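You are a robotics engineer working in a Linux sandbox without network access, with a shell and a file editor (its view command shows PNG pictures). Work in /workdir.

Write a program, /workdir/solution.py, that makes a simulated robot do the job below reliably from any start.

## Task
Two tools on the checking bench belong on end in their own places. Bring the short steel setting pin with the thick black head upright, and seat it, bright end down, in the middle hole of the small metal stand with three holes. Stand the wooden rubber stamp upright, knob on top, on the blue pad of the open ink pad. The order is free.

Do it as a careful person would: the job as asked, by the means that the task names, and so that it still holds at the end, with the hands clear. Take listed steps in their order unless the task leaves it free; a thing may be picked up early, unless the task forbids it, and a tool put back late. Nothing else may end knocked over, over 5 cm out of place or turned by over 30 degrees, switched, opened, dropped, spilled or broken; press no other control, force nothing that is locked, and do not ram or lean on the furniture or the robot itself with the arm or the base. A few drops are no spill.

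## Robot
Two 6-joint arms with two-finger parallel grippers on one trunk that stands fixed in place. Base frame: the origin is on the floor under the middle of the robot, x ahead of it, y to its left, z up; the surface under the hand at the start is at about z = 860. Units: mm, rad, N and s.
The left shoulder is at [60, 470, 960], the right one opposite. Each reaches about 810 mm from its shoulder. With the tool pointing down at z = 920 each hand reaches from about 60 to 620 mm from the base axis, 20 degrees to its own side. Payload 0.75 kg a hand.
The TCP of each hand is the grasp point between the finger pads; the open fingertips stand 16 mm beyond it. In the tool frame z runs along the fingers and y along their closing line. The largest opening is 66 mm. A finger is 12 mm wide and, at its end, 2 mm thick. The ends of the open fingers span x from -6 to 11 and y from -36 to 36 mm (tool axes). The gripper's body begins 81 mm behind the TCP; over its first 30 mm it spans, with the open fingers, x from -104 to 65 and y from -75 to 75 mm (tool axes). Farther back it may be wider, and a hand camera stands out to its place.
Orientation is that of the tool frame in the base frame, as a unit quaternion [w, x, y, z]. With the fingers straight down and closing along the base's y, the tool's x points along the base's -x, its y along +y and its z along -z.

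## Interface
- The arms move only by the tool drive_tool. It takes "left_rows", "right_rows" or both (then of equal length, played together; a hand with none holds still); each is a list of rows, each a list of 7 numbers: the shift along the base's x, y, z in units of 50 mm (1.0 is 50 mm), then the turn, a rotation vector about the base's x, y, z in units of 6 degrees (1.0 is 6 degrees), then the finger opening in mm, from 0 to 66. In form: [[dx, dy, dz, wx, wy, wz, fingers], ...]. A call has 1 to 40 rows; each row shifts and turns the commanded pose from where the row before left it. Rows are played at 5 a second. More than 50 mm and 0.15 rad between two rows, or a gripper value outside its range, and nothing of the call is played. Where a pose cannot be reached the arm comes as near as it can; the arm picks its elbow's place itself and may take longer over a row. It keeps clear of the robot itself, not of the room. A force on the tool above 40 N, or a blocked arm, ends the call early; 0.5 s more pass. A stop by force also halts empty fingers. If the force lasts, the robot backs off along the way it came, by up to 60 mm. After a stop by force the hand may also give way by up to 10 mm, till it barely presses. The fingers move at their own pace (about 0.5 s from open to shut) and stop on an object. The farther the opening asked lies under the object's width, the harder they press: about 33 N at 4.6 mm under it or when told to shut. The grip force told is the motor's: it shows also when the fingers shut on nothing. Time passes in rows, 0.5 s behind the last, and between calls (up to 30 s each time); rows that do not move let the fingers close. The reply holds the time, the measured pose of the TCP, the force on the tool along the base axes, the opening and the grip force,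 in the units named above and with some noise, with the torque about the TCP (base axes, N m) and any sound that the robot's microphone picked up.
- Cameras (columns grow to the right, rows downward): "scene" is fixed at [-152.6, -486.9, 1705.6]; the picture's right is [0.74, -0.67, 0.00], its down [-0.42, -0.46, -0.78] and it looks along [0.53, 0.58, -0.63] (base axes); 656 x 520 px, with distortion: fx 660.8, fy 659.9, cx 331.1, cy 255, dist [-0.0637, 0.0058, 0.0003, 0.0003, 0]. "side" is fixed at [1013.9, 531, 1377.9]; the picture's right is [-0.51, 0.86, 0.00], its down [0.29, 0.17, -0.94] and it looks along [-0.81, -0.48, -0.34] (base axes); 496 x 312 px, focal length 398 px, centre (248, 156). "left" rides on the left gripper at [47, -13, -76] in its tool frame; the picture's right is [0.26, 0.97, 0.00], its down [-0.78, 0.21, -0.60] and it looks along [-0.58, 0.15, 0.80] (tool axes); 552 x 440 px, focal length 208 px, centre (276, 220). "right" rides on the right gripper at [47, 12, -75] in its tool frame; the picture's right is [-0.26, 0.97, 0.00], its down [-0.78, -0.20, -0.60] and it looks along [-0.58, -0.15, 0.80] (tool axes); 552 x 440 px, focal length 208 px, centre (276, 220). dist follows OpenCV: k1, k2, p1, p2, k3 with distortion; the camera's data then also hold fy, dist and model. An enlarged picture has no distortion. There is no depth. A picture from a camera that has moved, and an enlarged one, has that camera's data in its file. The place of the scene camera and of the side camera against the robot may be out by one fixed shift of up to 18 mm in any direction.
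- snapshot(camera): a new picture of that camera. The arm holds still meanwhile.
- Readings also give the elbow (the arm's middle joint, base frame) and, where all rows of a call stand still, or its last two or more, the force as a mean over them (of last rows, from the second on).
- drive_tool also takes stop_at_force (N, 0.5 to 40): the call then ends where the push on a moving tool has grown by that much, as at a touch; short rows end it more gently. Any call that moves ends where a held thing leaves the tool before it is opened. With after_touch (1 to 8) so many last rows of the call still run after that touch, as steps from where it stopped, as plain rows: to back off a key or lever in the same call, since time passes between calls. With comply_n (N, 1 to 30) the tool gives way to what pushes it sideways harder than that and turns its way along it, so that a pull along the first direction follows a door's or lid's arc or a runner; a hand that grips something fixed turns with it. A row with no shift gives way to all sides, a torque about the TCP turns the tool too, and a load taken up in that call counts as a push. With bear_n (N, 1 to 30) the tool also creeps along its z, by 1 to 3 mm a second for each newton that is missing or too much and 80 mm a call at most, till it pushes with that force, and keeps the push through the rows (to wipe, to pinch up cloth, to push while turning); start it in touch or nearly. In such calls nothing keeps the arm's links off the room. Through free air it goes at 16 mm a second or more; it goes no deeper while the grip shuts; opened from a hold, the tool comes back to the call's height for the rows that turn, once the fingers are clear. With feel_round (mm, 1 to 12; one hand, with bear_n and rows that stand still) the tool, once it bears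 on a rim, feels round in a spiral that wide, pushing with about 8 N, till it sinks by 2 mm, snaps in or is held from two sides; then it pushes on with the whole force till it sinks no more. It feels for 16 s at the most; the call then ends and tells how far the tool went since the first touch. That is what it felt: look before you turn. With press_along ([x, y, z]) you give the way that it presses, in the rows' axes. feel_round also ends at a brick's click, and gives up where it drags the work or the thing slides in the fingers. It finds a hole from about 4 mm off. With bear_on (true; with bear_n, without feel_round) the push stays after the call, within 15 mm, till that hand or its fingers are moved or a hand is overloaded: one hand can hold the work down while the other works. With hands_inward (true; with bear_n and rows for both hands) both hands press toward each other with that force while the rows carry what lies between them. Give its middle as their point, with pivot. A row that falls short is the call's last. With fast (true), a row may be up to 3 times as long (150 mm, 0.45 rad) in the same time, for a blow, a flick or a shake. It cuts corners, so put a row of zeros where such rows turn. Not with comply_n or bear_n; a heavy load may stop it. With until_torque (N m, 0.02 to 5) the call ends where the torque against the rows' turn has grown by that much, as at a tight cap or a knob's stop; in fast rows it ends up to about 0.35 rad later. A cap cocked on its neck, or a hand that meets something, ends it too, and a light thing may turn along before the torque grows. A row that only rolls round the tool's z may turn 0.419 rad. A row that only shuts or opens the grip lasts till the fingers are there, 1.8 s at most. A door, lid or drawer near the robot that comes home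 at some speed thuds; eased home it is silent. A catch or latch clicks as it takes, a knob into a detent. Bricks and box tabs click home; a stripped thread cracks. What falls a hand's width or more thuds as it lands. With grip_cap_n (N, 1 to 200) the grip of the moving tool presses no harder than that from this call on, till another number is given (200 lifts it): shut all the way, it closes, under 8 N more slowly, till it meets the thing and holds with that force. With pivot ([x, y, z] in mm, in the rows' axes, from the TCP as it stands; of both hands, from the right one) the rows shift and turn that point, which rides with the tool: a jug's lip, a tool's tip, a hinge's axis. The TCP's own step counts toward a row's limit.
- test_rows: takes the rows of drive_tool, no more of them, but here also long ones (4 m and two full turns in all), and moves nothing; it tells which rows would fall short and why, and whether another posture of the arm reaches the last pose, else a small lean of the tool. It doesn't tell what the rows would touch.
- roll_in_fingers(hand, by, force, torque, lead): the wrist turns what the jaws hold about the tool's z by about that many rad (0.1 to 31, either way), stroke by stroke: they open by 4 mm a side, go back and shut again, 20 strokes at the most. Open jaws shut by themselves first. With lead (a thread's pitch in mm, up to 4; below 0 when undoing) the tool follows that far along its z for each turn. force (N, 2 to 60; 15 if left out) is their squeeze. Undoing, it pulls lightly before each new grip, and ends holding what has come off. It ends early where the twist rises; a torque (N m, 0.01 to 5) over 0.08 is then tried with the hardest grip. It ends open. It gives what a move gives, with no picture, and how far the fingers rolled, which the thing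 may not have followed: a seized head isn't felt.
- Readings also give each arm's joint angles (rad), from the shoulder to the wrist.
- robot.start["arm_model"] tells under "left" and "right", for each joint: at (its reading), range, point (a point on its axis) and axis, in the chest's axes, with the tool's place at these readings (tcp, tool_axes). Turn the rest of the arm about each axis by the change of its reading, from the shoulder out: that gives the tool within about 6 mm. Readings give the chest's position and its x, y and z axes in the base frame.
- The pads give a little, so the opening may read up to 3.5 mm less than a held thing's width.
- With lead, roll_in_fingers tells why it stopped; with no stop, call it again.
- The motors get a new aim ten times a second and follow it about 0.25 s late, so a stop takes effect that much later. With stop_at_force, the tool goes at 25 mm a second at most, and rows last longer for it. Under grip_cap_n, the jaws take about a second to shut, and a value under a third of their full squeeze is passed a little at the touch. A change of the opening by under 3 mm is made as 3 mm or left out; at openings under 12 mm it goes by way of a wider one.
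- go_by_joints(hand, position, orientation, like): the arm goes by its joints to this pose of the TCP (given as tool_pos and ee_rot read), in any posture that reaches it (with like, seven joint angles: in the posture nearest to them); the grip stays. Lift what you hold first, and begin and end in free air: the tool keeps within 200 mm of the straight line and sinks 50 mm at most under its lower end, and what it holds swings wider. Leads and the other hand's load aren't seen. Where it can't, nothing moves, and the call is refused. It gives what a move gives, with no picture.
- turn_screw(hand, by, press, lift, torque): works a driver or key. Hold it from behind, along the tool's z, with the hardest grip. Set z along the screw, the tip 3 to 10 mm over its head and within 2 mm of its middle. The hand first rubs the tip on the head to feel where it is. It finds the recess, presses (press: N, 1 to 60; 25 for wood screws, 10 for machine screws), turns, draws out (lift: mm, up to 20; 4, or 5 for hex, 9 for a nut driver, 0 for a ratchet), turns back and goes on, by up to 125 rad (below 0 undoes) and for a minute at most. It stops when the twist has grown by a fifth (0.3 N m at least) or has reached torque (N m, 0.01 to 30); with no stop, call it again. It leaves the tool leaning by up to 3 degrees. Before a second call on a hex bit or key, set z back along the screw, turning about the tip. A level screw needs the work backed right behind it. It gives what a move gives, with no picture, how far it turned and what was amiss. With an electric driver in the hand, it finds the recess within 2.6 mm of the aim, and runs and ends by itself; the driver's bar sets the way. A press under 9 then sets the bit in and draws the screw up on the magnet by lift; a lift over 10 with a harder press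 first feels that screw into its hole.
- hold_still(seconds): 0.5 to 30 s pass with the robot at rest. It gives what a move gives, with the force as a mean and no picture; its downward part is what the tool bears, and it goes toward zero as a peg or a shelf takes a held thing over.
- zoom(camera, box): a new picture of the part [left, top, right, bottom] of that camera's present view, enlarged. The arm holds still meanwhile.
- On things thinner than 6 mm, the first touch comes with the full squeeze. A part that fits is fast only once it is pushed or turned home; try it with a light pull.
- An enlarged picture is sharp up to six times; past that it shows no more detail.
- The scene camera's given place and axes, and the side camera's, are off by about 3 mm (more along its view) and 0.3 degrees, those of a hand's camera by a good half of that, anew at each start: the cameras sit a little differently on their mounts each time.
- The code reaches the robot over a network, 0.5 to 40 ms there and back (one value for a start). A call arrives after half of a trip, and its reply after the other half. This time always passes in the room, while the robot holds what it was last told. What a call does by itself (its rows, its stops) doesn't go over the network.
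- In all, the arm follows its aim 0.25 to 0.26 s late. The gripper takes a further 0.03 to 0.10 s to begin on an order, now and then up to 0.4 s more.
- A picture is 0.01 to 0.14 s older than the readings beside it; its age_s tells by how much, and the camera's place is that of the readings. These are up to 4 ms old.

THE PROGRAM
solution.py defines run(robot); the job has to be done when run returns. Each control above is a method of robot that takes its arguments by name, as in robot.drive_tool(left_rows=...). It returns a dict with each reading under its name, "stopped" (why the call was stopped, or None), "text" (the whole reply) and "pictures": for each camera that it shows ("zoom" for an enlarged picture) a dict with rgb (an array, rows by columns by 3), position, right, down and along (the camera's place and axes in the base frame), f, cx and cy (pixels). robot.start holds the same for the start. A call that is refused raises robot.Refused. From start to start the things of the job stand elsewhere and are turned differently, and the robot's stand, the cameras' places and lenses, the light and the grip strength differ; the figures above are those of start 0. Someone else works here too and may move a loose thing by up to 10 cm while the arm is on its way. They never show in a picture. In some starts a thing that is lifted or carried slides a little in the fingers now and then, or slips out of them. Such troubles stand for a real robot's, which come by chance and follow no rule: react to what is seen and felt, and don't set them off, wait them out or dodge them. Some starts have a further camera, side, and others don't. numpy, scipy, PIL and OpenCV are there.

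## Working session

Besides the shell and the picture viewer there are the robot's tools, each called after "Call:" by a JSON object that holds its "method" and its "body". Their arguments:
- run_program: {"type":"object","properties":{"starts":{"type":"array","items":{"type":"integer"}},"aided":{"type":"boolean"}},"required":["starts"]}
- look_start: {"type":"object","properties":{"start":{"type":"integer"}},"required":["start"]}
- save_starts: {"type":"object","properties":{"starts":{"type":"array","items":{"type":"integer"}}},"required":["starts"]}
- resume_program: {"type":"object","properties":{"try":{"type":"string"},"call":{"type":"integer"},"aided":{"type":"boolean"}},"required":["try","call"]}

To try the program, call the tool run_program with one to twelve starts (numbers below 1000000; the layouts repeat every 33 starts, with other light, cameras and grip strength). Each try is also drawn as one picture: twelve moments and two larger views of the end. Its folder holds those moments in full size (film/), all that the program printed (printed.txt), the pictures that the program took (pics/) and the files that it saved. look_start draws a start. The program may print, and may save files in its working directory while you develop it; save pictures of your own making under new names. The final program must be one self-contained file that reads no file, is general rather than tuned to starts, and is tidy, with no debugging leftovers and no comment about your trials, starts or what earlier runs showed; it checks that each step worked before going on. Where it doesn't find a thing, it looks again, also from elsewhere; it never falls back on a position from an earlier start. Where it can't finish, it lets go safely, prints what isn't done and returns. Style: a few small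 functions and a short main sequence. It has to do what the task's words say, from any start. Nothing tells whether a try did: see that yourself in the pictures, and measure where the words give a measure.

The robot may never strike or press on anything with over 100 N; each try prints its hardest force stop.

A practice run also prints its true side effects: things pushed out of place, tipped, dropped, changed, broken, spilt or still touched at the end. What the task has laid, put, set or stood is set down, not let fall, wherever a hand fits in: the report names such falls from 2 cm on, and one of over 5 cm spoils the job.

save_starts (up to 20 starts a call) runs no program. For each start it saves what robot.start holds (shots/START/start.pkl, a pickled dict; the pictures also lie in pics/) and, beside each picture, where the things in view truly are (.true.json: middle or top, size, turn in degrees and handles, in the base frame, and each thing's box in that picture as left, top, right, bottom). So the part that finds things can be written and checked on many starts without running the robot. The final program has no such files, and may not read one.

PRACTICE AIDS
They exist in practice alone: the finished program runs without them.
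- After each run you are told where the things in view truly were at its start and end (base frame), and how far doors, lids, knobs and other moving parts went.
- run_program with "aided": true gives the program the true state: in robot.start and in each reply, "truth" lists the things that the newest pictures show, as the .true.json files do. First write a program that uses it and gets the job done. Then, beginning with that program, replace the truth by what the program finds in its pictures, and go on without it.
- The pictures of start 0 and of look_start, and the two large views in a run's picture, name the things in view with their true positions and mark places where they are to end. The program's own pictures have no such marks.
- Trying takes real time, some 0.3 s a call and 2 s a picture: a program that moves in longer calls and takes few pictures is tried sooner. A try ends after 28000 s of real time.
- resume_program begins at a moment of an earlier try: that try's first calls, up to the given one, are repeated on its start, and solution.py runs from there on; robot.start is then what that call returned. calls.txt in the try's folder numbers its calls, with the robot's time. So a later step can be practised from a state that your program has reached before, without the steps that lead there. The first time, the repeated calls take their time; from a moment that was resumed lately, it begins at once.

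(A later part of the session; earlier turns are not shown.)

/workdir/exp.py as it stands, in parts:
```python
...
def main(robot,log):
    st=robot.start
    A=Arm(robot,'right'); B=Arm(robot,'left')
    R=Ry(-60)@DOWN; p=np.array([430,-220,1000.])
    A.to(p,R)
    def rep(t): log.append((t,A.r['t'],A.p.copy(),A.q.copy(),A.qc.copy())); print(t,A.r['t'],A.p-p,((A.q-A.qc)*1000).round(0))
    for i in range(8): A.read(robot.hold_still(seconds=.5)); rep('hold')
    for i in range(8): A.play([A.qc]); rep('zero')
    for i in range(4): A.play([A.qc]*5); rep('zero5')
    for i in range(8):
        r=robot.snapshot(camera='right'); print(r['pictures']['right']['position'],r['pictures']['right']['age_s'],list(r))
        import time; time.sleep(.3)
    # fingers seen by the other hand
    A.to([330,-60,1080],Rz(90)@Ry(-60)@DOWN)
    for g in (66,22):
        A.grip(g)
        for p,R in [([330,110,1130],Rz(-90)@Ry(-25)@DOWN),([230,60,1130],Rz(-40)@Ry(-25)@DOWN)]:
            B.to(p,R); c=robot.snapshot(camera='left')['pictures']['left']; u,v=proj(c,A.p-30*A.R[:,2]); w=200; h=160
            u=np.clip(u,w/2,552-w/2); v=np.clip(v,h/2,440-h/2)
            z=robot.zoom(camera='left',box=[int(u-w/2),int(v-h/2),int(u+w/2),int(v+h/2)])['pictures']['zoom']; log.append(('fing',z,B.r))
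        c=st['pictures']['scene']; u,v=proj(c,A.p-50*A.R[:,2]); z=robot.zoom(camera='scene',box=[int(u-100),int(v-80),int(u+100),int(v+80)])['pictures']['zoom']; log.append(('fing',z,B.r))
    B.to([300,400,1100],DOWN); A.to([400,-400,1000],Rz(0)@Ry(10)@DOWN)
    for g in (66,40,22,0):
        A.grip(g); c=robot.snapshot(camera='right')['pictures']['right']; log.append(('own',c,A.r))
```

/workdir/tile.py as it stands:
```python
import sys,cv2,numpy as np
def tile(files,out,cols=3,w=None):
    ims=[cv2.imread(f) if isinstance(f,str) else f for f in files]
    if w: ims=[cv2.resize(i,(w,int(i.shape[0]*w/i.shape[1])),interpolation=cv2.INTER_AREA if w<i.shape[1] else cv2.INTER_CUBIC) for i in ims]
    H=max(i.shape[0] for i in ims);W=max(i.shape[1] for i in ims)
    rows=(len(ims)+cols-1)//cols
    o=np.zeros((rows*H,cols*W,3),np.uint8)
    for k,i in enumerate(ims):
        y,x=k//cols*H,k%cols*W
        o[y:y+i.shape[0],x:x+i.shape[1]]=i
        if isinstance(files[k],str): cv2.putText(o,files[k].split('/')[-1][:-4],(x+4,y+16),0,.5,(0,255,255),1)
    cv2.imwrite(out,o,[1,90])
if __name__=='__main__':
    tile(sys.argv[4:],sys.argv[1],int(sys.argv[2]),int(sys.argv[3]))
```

View /workdir/v/a.jpg

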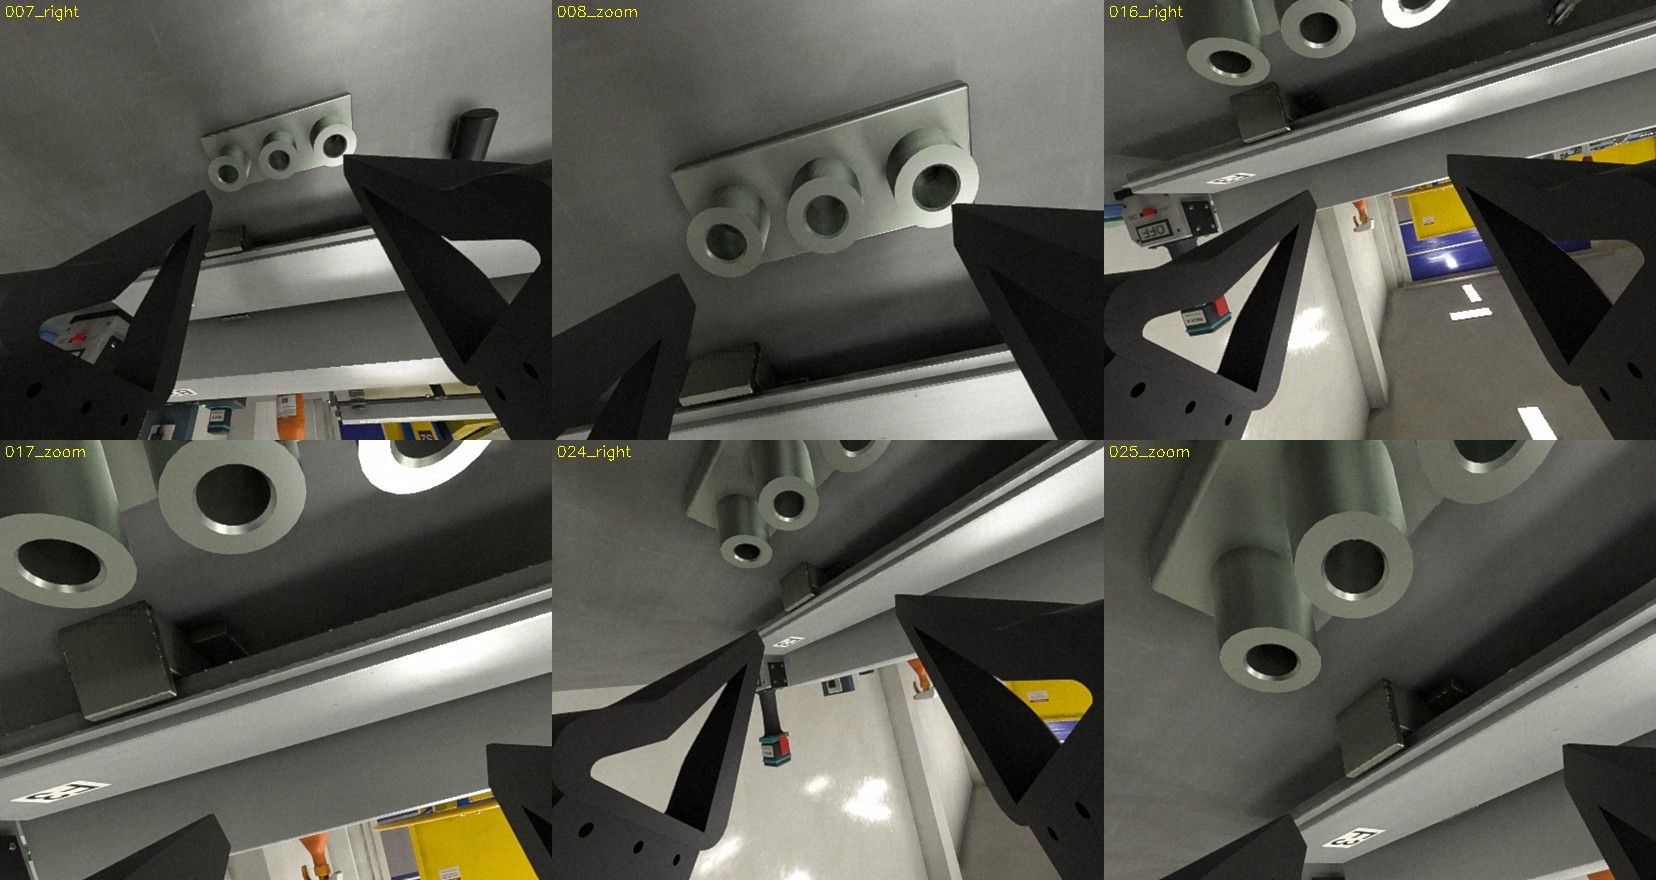

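View /workdir/v/b.jpg

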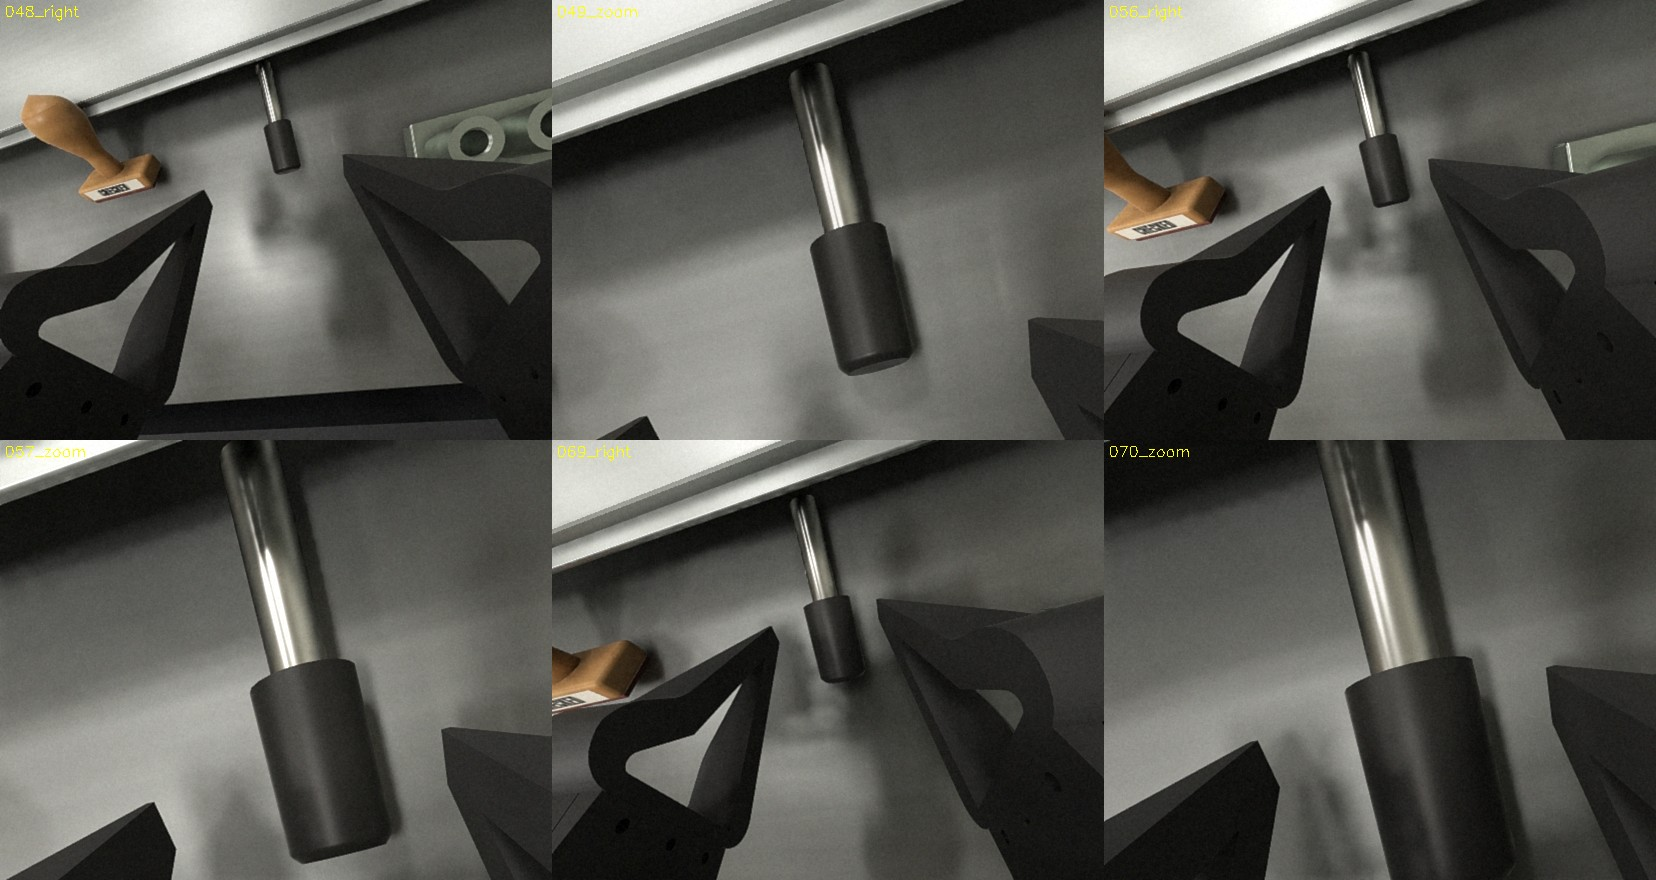

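View /workdir/v/c.jpg

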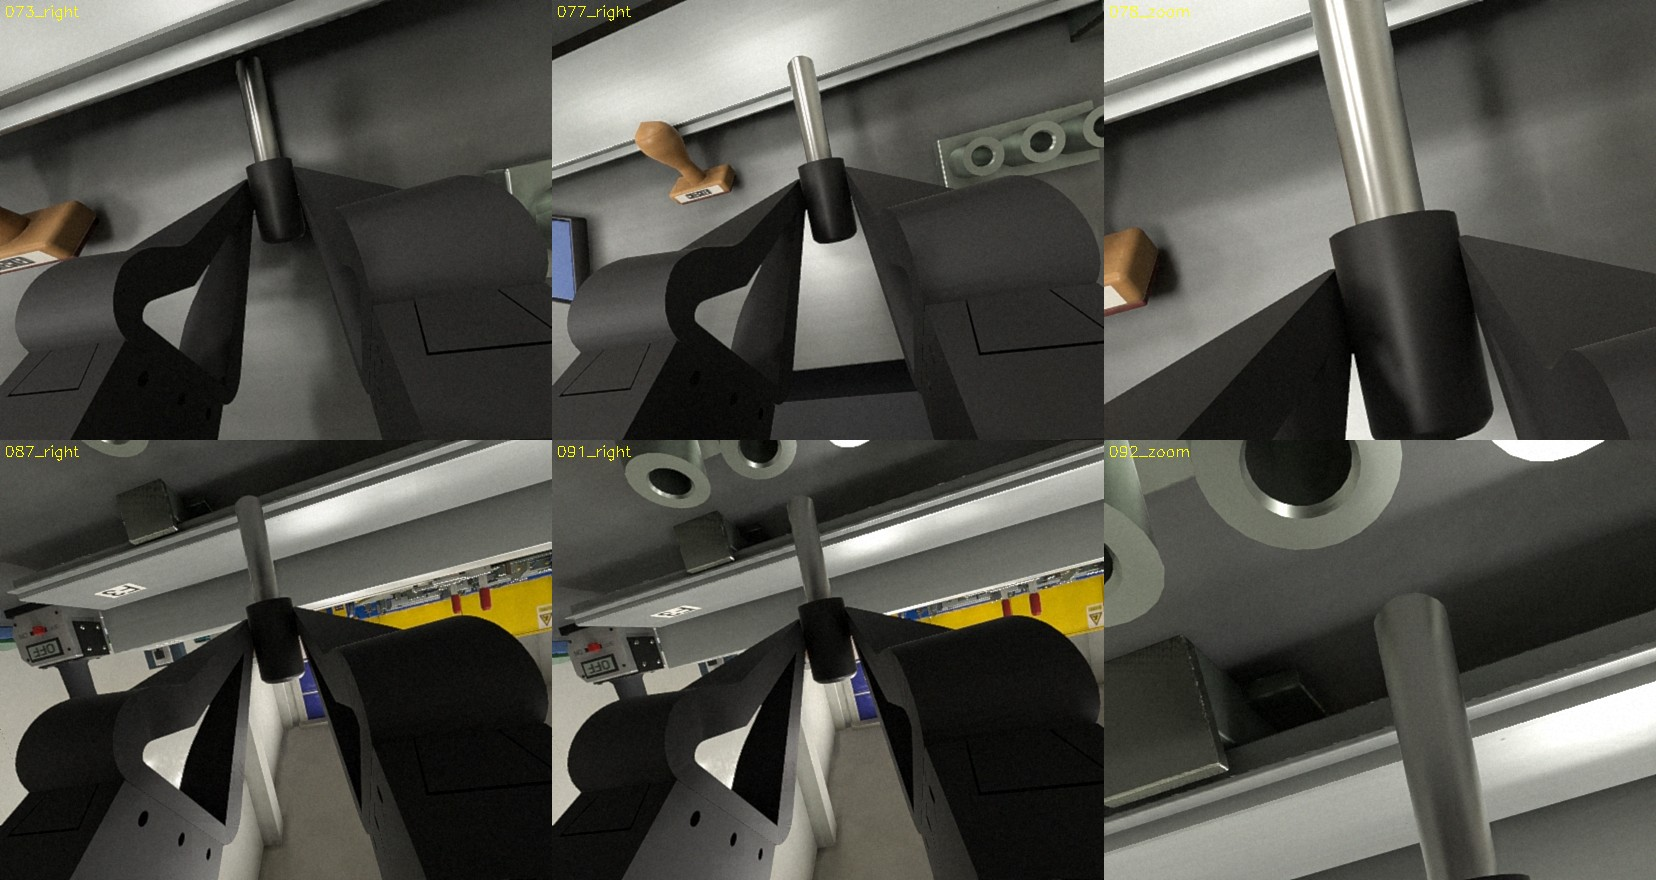

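View /workdir/v/d.jpg

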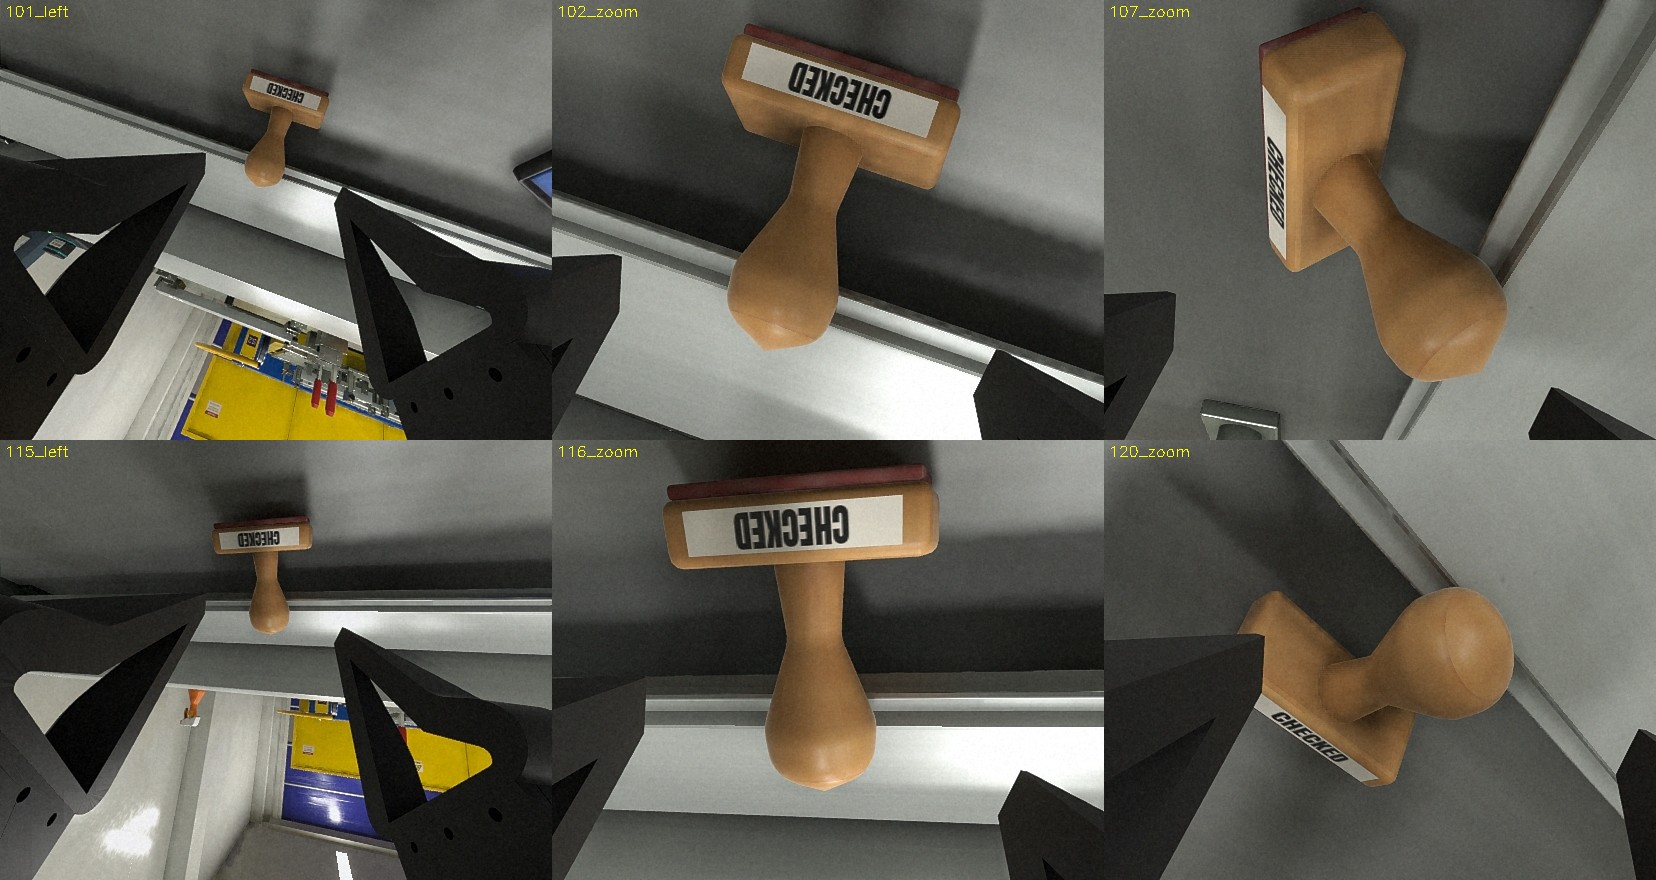

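```bash
mkdir -p /workdir/src && cd /workdir && cat > src/geo.py <<'EOF'
import cv2
import numpy as np
from numpy.lib.stride_tricks import sliding_window_view
from numpy.linalg import inv, norm
from scipy.spatial import ConvexHull

X, Y, Z = np.eye(3)
DEG = np.pi / 180


def unit(v):
    return v / np.maximum(norm(v, axis=-1, keepdims=True), 1e-9)


def turn(vector):
    return cv2.Rodrigues(np.array(vector, float))[0]


def turn_vector(R):
    return cv2.Rodrigues(np.ascontiguousarray(R[:3, :3], float))[0].ravel()


def pose(R=np.eye(3), p=(0, 0, 0)):
    T = np.eye(4)
    T[:3, :3], T[:3, 3] = R[:3, :3], p
    return T


def apply(T, points):
    return np.asarray(points, float) @ T[:3, :3].T + T[:3, 3]


def axes(z, x):
    """The rotation with this z axis and an x axis as near as possible to x."""
    z = unit(z)
    y = unit(np.cross(z, x))
    return np.stack([np.cross(y, z), y, z], 1)


def shifted(T, shift):
    return pose(T, T[:3, 3] + shift)

EOF
cat > vis0.py <<'EOF'
from src.geo import *
import pickle
np.set_printoptions(suppress=True,precision=2,linewidth=160)

class Part:
    """A convex piece of a thing; look tells what kind of edge its outline makes."""
    def __init__(self, points, look=None):
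        self.points, self.look = np.array(points, float), look
        self.planes = None
        if np.linalg.matrix_rank(self.points - self.points[0], 1e-6) == 3:
            self.planes = np.unique(ConvexHull(self.points).equations.round(4), axis=0)

    def hides(self, eye, points, depth=1.):
        if self.planes is None:
            return np.zeros(len(points), bool)
        slope = (points - eye) @ self.planes[:, :3].T
        t = -(self.planes @ np.append(eye, 1) + .15) / np.where(slope == 0, 1e-9, slope)
        enter = np.where(slope < 0, t, 0).max(1)
        return enter < np.where(slope >= 0, t, depth).min(1)

def lathe(profile, x=0, n=32):
    a = np.arange(n) * 2 * np.pi / n
    return np.vstack([np.c_[x + r * np.cos(a), r * np.sin(a), np.full(n, z)] for r, z in profile])

def slab(length, width, levels, corner=0.):
    a = (np.arange(16) // 4 * 3 + np.arange(16) % 4) * np.pi / 6
    side = np.repeat([[1, 1], [-1, 1], [-1, -1], [1, -1]], 4, 0)
    return np.vstack([np.c_[side * (length / 2 - corner, width / 2 - corner) + (corner - inset) * np.c_[np.cos(a), np.sin(a)], np.full(16, z)]
                      for inset, z in levels])

def camera_pose(pic):
    return pose(np.array([pic['right'], pic['down'], pic['along']], float).T, pic['position'])

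def project(pic, points):
    d = apply(inv(camera_pose(pic)), points)
    xy = d[..., :2] / np.maximum(d[..., 2:], 1e-3)
    k1, k2 = pic.get('dist', (0, 0))[:2]
    r2 = np.minimum((xy ** 2).sum(-1, keepdims=True), 2)
    return xy * (1 + k1 * r2 + k2 * r2 ** 2) * (pic['f'], pic.get('fy', pic['f'])) + (pic['cx'], pic['cy'])

def resample(pic, points):
    uv = (project(pic, points)+OFF).astype(np.float32)
    h, w = pic['rgb'].shape[:2]
    valid = (uv > 1).all(-1) & (uv < (w - 2, h - 2)).all(-1)
    mid = len(uv) // 2, uv.shape[1] // 2
    step = norm(uv[mid] - uv[mid[0] + 1, mid[1] + 1]) / 1.41
    rgb = cv2.GaussianBlur(pic['rgb'].astype(np.float32), (0, 0), float(np.clip(.45 * step, .3, 4)))
    return cv2.remap(rgb, uv, None, cv2.INTER_LINEAR, borderMode=cv2.BORDER_REPLICATE), valid
OFF=-.5
def shades(rgb):
    dark = -np.log(rgb.mean(-1) + 15)
    warm = np.log((rgb[..., 0] + 25) / (rgb[..., 2] + 25))
    return {'dark': dark, 'any': dark, 'warm': warm, 'blue': -warm}

class View:
    def __init__(self, pic, centre, radius, scale):
        self.eye = np.array(pic['position'], float)
        self.R = axes(centre - self.eye, np.array(pic['right']))
        self.scale, self.f, self.c = scale, scale * norm(centre - self.eye), int(radius * scale)
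        u, v = np.meshgrid(*[np.arange(-self.c, self.c + 1.)] * 2)
        self.rgb, self.valid = resample(pic, self.eye + np.dstack([u, v, np.full_like(u, self.f)]) @ self.R.T)
        self.slope = {}
        for look, shade in shades(self.rgb).items():
            shade = cv2.GaussianBlur(shade, (0, 0), .8)
            self.slope[look] = np.dstack(np.gradient(shade)[::-1]) * self.valid[..., None]

    def project(self, points):
        d = (points - self.eye) @ self.R
        return d[..., :2] / np.maximum(d[..., 2:], 1) * self.f + self.c

    def outline(self, parts, T, step=3.):
        eye, out = apply(inv(T), self.eye), []
        for k,part in enumerate(parts):
            if not part.look: continue
            uv = self.project(apply(T, part.points))
            ring = cv2.convexHull(uv.astype(np.float32), returnPoints=False).ravel()
            ring = np.append(ring, ring[0])
            side = np.diff(uv[ring], axis=0)
            along = np.append(0, np.cumsum(norm(side, axis=1)))
            at = np.interp(np.arange(step / 2, along[-1], step), along, np.arange(len(ring)))
            i, share = at.astype(int), (at % 1)[:, None]
            points = part.points[ring[i]] * (1 - share) + part.points[ring[i + 1]] * share
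            seen = np.ones(len(i), bool)
            for other in parts:
                if other is not part:
                    seen &= ~other.hides(eye, points, 9 if other.look == part.look in ('warm',) else 1)
            out.append((points[seen], unit(side[i][seen, ::-1] * (1, -1)), np.full(seen.sum(), part.look),np.full(seen.sum(),k)))
        return [np.concatenate(a) for a in zip(*out)]

    def edges(self, uv, normal, looks, reach):
        s = np.arange(-reach, reach + .1, .5)
        at = (uv[:, None] + s[:, None] * normal[:, None]).astype(np.float32)
        power = np.zeros(at.shape[:2])
        for look in set(looks):
            m = looks == look
            g = cv2.remap(self.slope[look], at[m], None, cv2.INTER_LINEAR)
            across = -(g * normal[m, None]).sum(-1)
            beside = g[..., 0] * normal[m, 1:] - g[..., 1] * normal[m, :1]
            power[m] = np.maximum((abs(across) if look == 'any' else across) - 1.5*abs(beside), 0)
        peak = (power[:, 1:-1] > power[:, :-2]) & (power[:, 1:-1] >= power[:, 2:])
        merit = power[:, 1:-1] / (power[:, 1:-1] + .02) * peak
        k = (merit * np.exp(-(s[1:-1] / reach) ** 2)).argmax(1)
        n = np.arange(len(k))
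        a, b, c = power[n, k], power[n, k + 1], power[n, k + 2]
        return s[k + 1] + np.clip(.25 * (a - c) / np.minimum(a - 2 * b + c, -1e-9),-.5,.5), merit[n, k]

def fit(view, parts, T, reaches=(16,12,8,6,4,4,3,3), sig=(50,.3)):
    T0=T
    for reach in reaches:
        local, normal, looks, idx = view.outline(parts, T)
        P = apply(T, local); uv = view.project(P)
        d, w = view.edges(uv, normal, looks, reach)
        arm = P - T[:3, 3]
        Jp = np.stack([((view.project(P + .01 * a) - uv) * normal).sum(1) * 100 for a in np.eye(3)], 1)
        J = np.hstack([Jp, np.cross(arm, Jp)])
        W = np.diag(np.repeat(sig, 3) ** -2.)
        x0 = np.r_[T0[:3, 3] - T[:3, 3], turn_vector(T0[:3, :3] @ T[:3, :3].T)]
        x = np.zeros(6)
        for c in (reach / 2, reach / 3, reach / 4, reach/5):
            ww = w / (1 + ((J @ x - d) / c) ** 2) ** 2 / c ** 2 * .1
            x = np.linalg.solve(J.T @ (J * ww[:, None]) + W, J.T @ (ww * d) + W @ x0)
        T = pose(turn(x[3:]) @ T[:3, :3], T[:3, 3] + x[:3])
    res=d-J@x
    return T, (w*np.exp(-(res/1.)**2)).mean(), (res,w,idx,uv,normal)

def draw(view, parts, T, k=2):
    im = cv2.resize(np.clip(view.rgb[..., ::-1], 0, 255).astype(np.uint8), None, fx=k, fy=k, interpolation=cv2.INTER_CUBIC)
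    local = view.outline(parts, T, 5.)[0]
    for u, v in view.project(apply(T, local)):
        cv2.circle(im, (int((u * k+(k-1)/2)*16), int((v * k+(k-1)/2)*16)), 12, (0, 0, 255), -1, cv2.LINE_AA, 4)
    return im
EOF
cat > t1.py <<'EOF'
from vis0 import *
from tile import tile
L=pickle.load(open('runs/009_start2/log.pkl','rb'))
def stand(pitch=38,od=(14,14,14),mouth=(7.5,7.5,7.5)):
    ps=[Part(slab(120,50,[(0,-38),(0,-26)]),'any')]
    for x,r,m in zip((-pitch,0,pitch),od,mouth):
        ps+=[Part(lathe([(r,-26),(r,0)],x),'any'),Part(lathe([(r,0.05)],x),'any'),Part(lathe([(m,0.05)],x),'any')]
    return ps
S=stand()
ims=[]
for l in L[:10]:
    if l['tag']!='standz': continue
    T=pose(turn(Z*np.pi/2),[430,-220,898])
    v=View(l['pic'],np.array([430,-220,885.]),80,3)
    best=max((fit(v,S,shifted(T,v.R@[a,b,0])) for a in (-12,-6,0,6,12) for b in (-12,-6,0,6,12)),key=lambda r:r[1])
    F,q,(res,w,idx,uv,n)=best
    print(F[:3,3]-T[:3,3],turn_vector(F[:3,:3]@T[:3,:3].T)/DEG,round(q,2))
    ims.append(draw(v,S,F,1))
tile(ims,'v/a.jpg',3)
EOF
time python3 t1.py
```

```text
[-4.77  0.18  7.85] [-0.69 -6.22 -0.62] 0.28
[-5.97 -6.81  1.77] [-1.    1.05 -1.06] 0.27
[-6.44 -1.87  2.11] [-1.3   1.12 -0.67] 0.29
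[-6.23  0.62 -1.45] [ 0.28 -9.29  0.43] 0.29
[-2.42 -2.3   6.78] [3.18 4.14 0.53] 0.35
real	0m10.718s
user	0m10.127s
sys	0m0.249s
```

View /workdir/v/a.jpg

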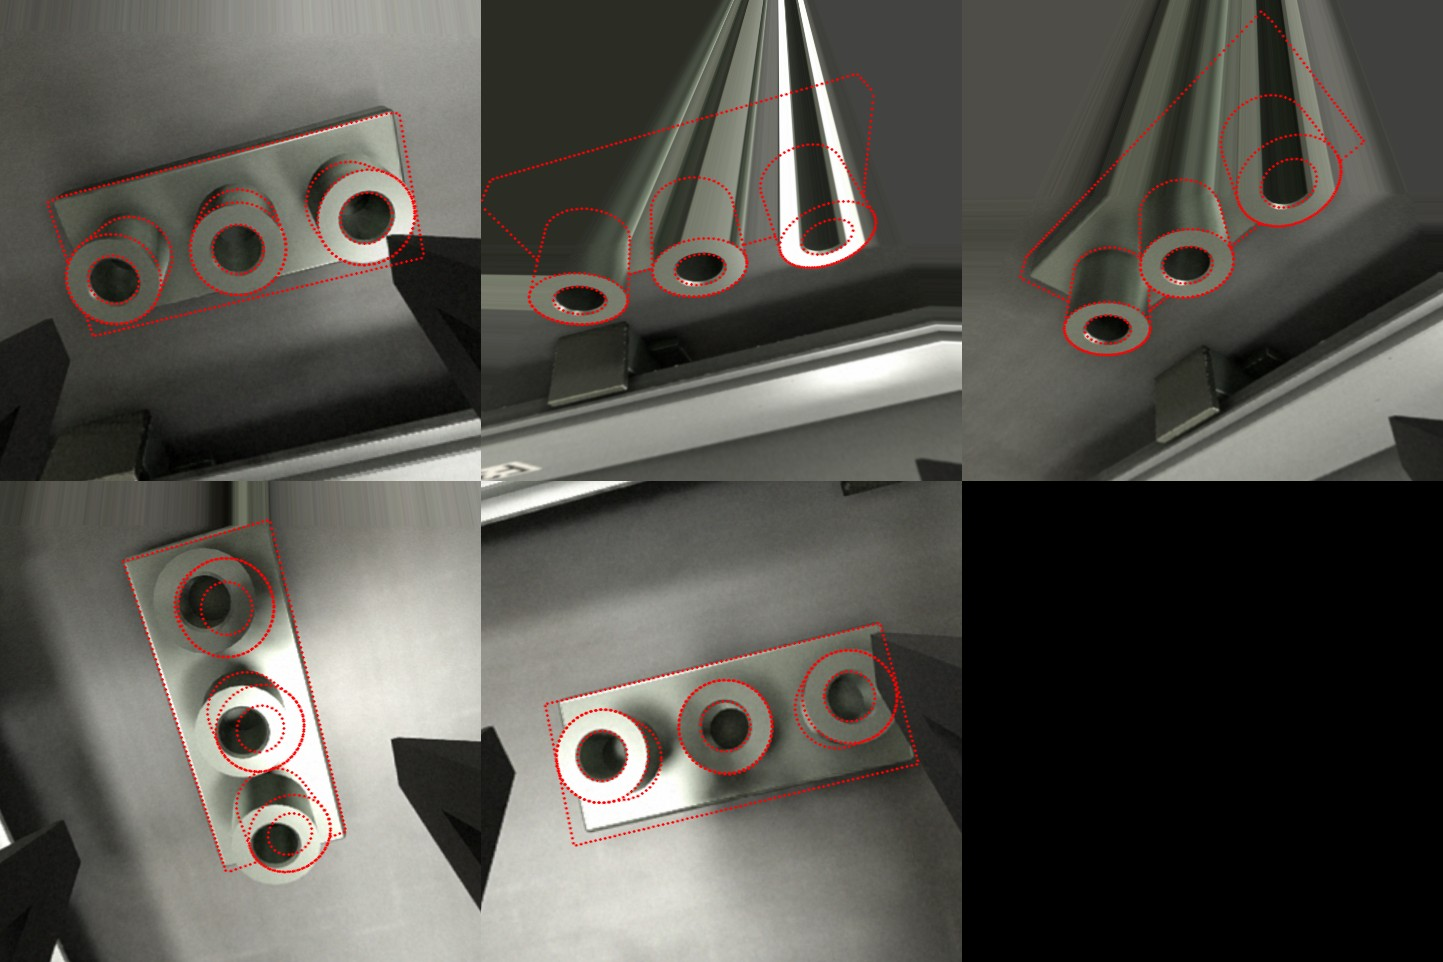

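```bash
cd /workdir && cat > t1.py <<'EOF'
from vis0 import *
from tile import tile
L=pickle.load(open('runs/009_start2/log.pkl','rb'))
def stand(pitch=40,od=(15,15,15),mouth=(8,8,8.7),W=50,Ln=120):
    ps=[Part(slab(Ln,W,[(0,-38),(0,-27),(1,-26)]),'any')]
    for x,r,m in zip((-pitch,0,pitch),od,mouth):
        ps+=[Part(lathe([(r,-26),(r,0)],x),'any'),Part(lathe([(r,0.05)],x),'any'),Part(lathe([(m,0.05)],x),'any')]
    return ps
S=stand()
ims=[]
for l in L[:10]:
    if l['tag']!='standz': continue
    T=pose(turn(Z*np.pi/2),[430,-220,898])
    v=View(l['pic'],np.array([430,-220,885.]),80,3)
    best=max((fit(v,S,shifted(T,v.R@[a,b,0]),sig=(20,.03)) for a in (-12,-6,0,6,12) for b in (-12,-6,0,6,12)),key=lambda r:r[1])
    F,q,(res,w,idx,uv,n)=fit(v,S,best[0],(6,4,4,3,3))
    print(F[:3,3]-T[:3,3],turn_vector(F[:3,:3]@T[:3,:3].T)/DEG,round(q,2),np.array([np.median(res[(idx==k)&(w>.3)])/3 for k in range(10)]))
    ims.append(draw(v,S,F,1))
tile(ims,'v/a.jpg',3)
EOF
time python3 t1.py 2>/dev/null; P=runs/004_start0/pics; python3 tile.py v/b.jpg 3 552 $P/00[1-7]_zoom.png $P/011_right.png $P/014_right.png
```

```text
[-1.61 -0.38  0.33] [-0.84  0.84  0.14] 0.39 [-0.04 -0.26 -0.19 -0.17 -0.25 -0.18  0.07  0.   -0.18 -0.3 ]
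[-2.   -7.56 -1.53] [-1.3   1.54 -1.53] 0.25 [-0.09 -0.   -0.31  0.12 -0.09 -0.2   0.31  0.02 -0.01 -0.1 ]
[-2.36 -5.41 -3.56] [-1.63  1.48 -0.77] 0.26 [-0.31 -0.07 -0.15  0.16 -0.04 -0.12  0.34 -0.21 -0.24  0.02]
[-0.39 -0.28 -0.54] [2.06 2.01 0.58] 0.39 [-0.1  -0.06  0.05  0.03 -0.17 -0.24  0.2  -0.07 -0.18 -0.07]
[-2.22 -1.27 -2.92] [1.11 1.9  0.16] 0.37 [-0.1  -0.08  0.14 -0.13 -0.1  -0.08 -0.33 -0.09 -0.35 -0.33]
real	0m10.791s
user	0m10.737s
sys	0m0.169s
```

View /workdir/v/a.jpg

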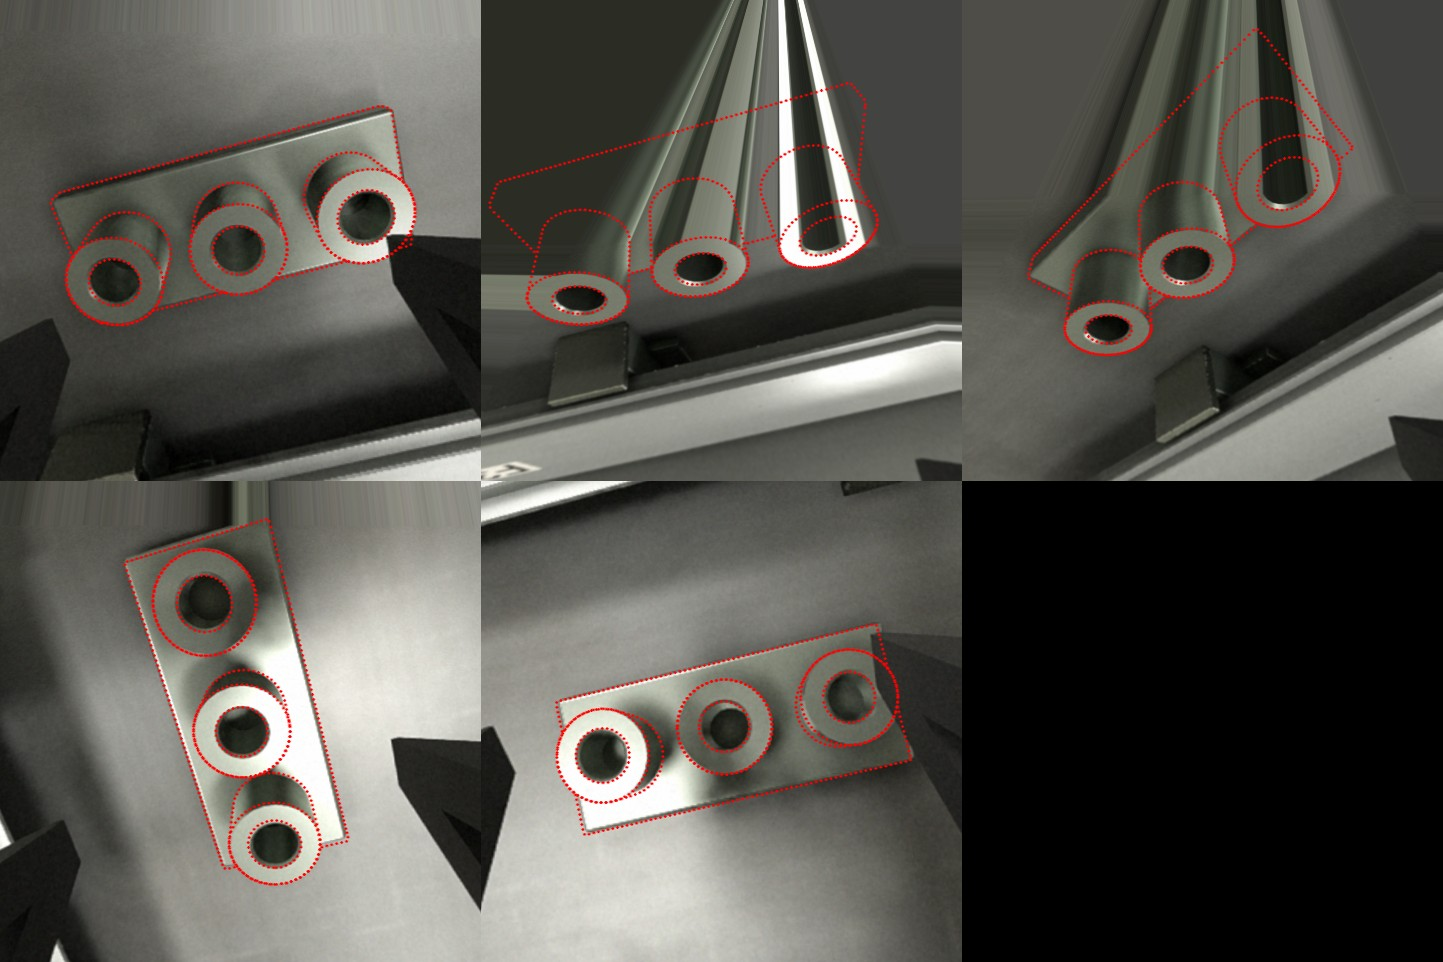

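View /workdir/v/b.jpg

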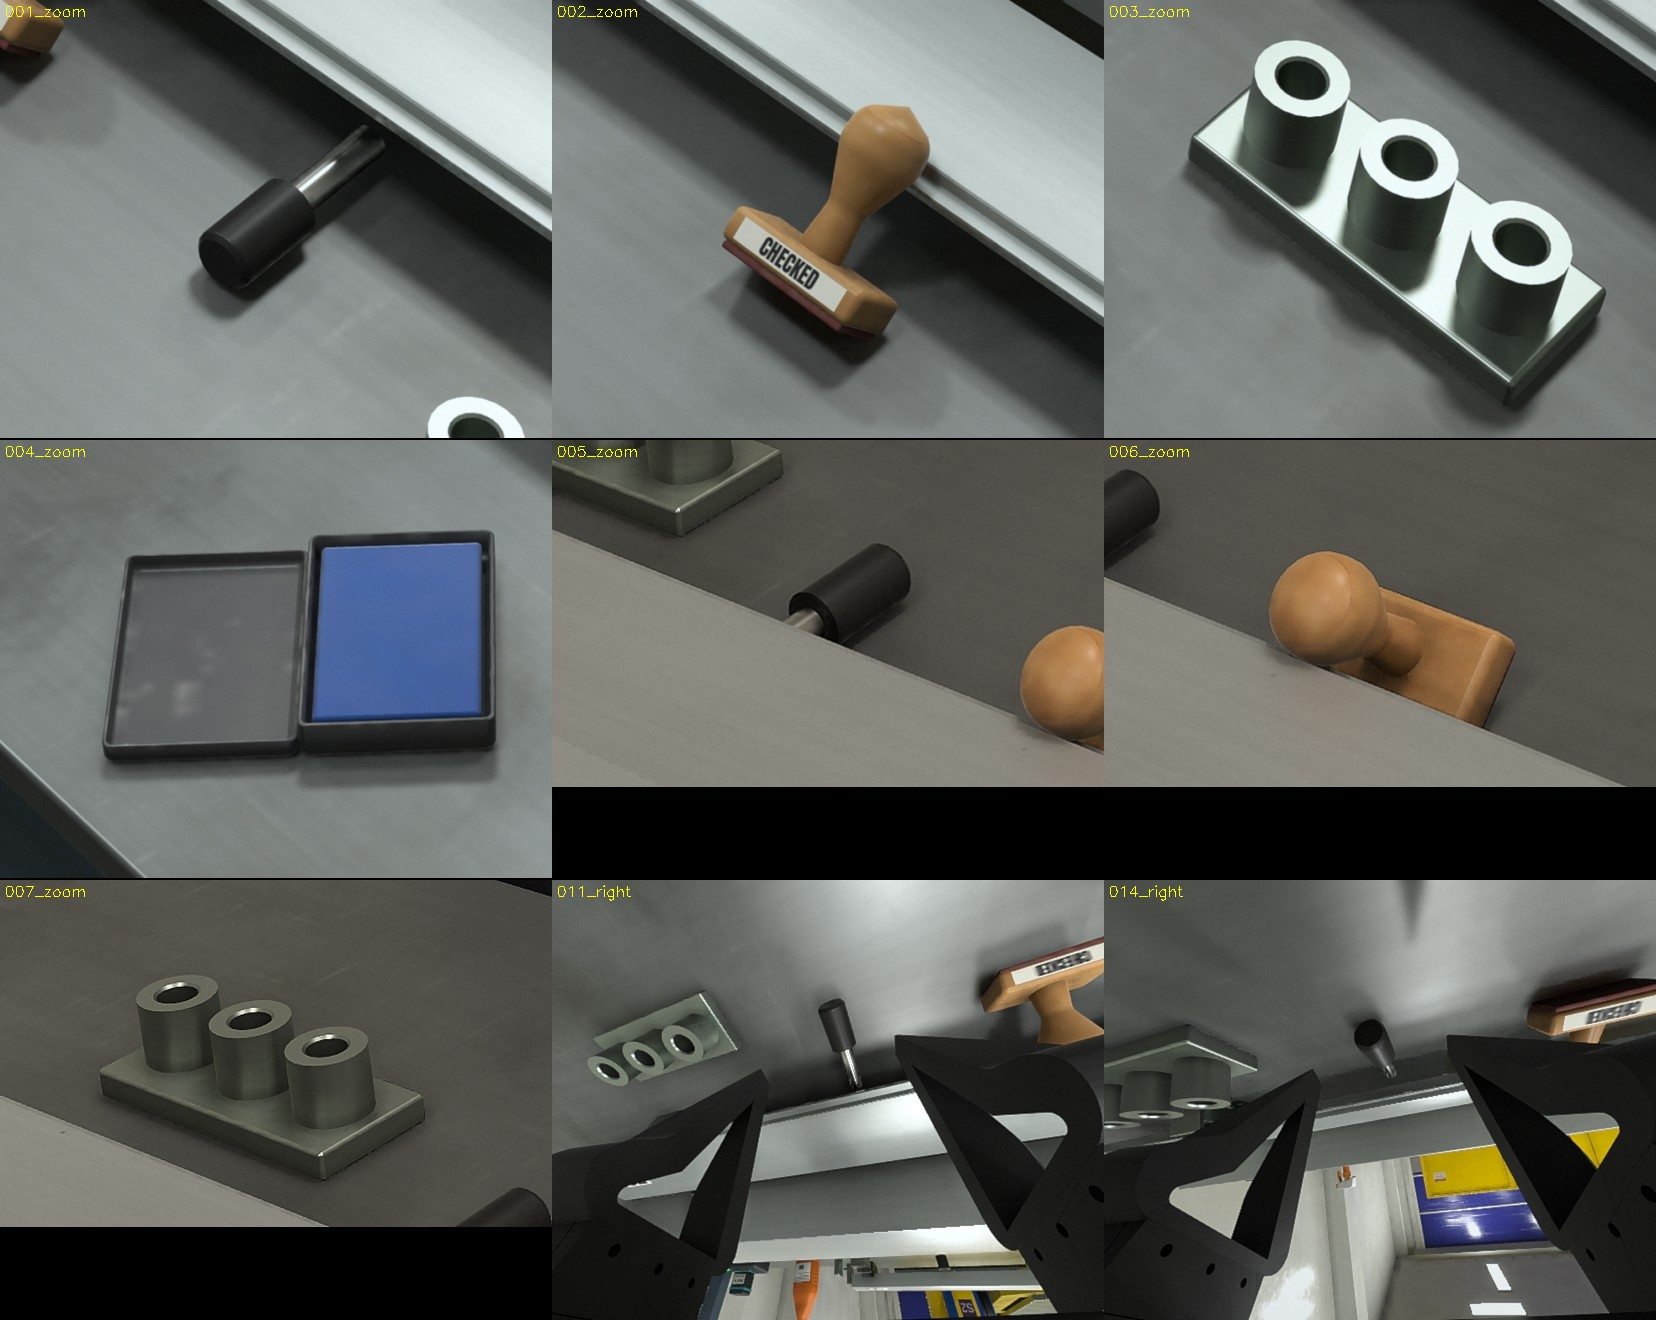

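```bash
cd /workdir && cat > shapefit.py <<'EOF'
from vis0 import *
from tile import tile
from scipy.optimize import least_squares
def sdist(view,parts,T,pts):
    D=[]
    for p in parts:
        if not p.look: continue
        uv=view.project(apply(T,p.points)); h=uv[cv2.convexHull(uv.astype(np.float32),returnPoints=False).ravel()]
        e=np.roll(h,-1,0)-h; ok=norm(e,axis=1)>1e-4; n=unit(e[ok][:,::-1]*(1,-1))
        D.append((pts@n.T-(h[ok]*n).sum(1)).max(1))
    return np.array(D).T
class P2:
    def __init__(s,points,look=None): s.points=np.array(points,float); s.look=look
def shapefit(make,x,views,Ts,reaches=(6,4,3,3),sig=(30,.2)):
    x=np.array(x,float); x0=x.copy(); n=len(x)
    for reach in reaches:
        parts=make(x,Part); obs=[]
        for v,T in zip(views,Ts):
            local,normal,looks,idx=v.outline(parts,T); uv=v.project(apply(T,local)); d,w=v.edges(uv,normal,looks,reach); m=w>.3
            obs.append(((uv+normal*d[:,None])[m],idx[m]))
        def mk(y): return [pose(turn(y[n+6*i+3:n+6*i+6])@T[:3,:3],T[:3,3]+y[n+6*i:n+6*i+3]) for i,T in enumerate(Ts)]
        def f(y):
            ps=make(y[:n],P2)
            return np.concatenate([sdist(v,ps,T,o[0])[np.arange(len(o[1])),o[1]] for v,T,o in zip(views,mk(y),obs)]+[(y[:n]-x0)*.1,y[n:]*np.tile([.01]*3+[1]*3,len(Ts))])
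        r=least_squares(f,np.r_[x,np.zeros(6*len(Ts))],loss='cauchy',f_scale=.5,max_nfev=12,diff_step=None,x_scale='jac'); x=r.x[:n]; Ts=mk(r.x)
        print(x,np.median(abs(r.fun)).round(2))
    return x,Ts
EOF
cat > t2.py <<'EOF'
from shapefit import *
import json
L=pickle.load(open('runs/009_start2/log.pkl','rb'))
def pin(x,Part=Part):
    r,l,R,c,ct=x
    return [Part(lathe([(r-ct,0),(r,ct),(r,l+1)]),'any'),Part(lathe([(R,l),(R,81-c),(R-c,81)]),'dark')]
x=[6,45,11,1.5,.7]
def load(p):
    c=json.load(open(p+'.json')); c['rgb']=cv2.imread(p+'.png')[...,::-1]; return c
T=pose(axes(-X,Z),[524.5,-69,871])
pics=[l['pic'] for l in L if l['tag']=='pinz']+[l['pic'] for l in L if l['tag']=='held'][:2]
print(json.load(open('runs/004_start0/pics/001_zoom.json')))
L0=pickle.load(open('runs/004_start0/log.pkl','rb')); print(type(L0),len(L0),type(L0[0]))
views=[];Ts=[]
for p in pics[:4]:
    v=View(p,np.array([484,-69,871.]),55,4)
    best=max((fit(v,pin(x),shifted(T,v.R@[a,b,0]),sig=(20,.05)) for a in (-8,-4,0,4,8) for b in (-8,-4,0,4,8)),key=lambda r:r[1])
    views.append(v);Ts.append(best[0]);print(best[1])
x,Ts=shapefit(pin,x,views,Ts)
for F in Ts: print(apply(F,[0,0,40.5]),F[:3,2])
tile([draw(v,pin(x),F,1) for v,F in zip(views,Ts)],'v/a.jpg',4)
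EOF
time python3 t2.py
```

```text
{'position': [-152.6, -486.9, 1705.6], 'right': [0.7391, -0.6736, 0.0], 'down': [-0.4213, -0.4622, -0.7803], 'along': [0.5256, 0.5767, -0.6254], 'f': 3898.4, 'cx': -342.1, 'cy': -413.9, 'age_s': 0.08}
<class 'list'> 19 <class 'tuple'>
0.5691989398197091
0.5016295901253478
0.4875563419606317
0.4573928195944078
[ 5.84 44.6  10.93  1.76  0.3 ] 0.36
[ 5.76 44.81 10.78  1.86  0.77] 0.31
[ 5.76 44.78 10.77  1.84  0.62] 0.31
[ 5.76 44.78 10.77  1.85  0.63] 0.31
[483.01 -72.26 869.  ] [-1.   -0.02 -0.  ]
[483.69 -72.73 869.47] [-1.   -0.02  0.01]
[484.78 -72.45 869.85] [-1.   -0.02  0.02]
[485.16 -69.9  870.33] [-1.    0.02 -0.01]
real	0m3.869s
user	0m4.701s
sys	0m0.276s
```

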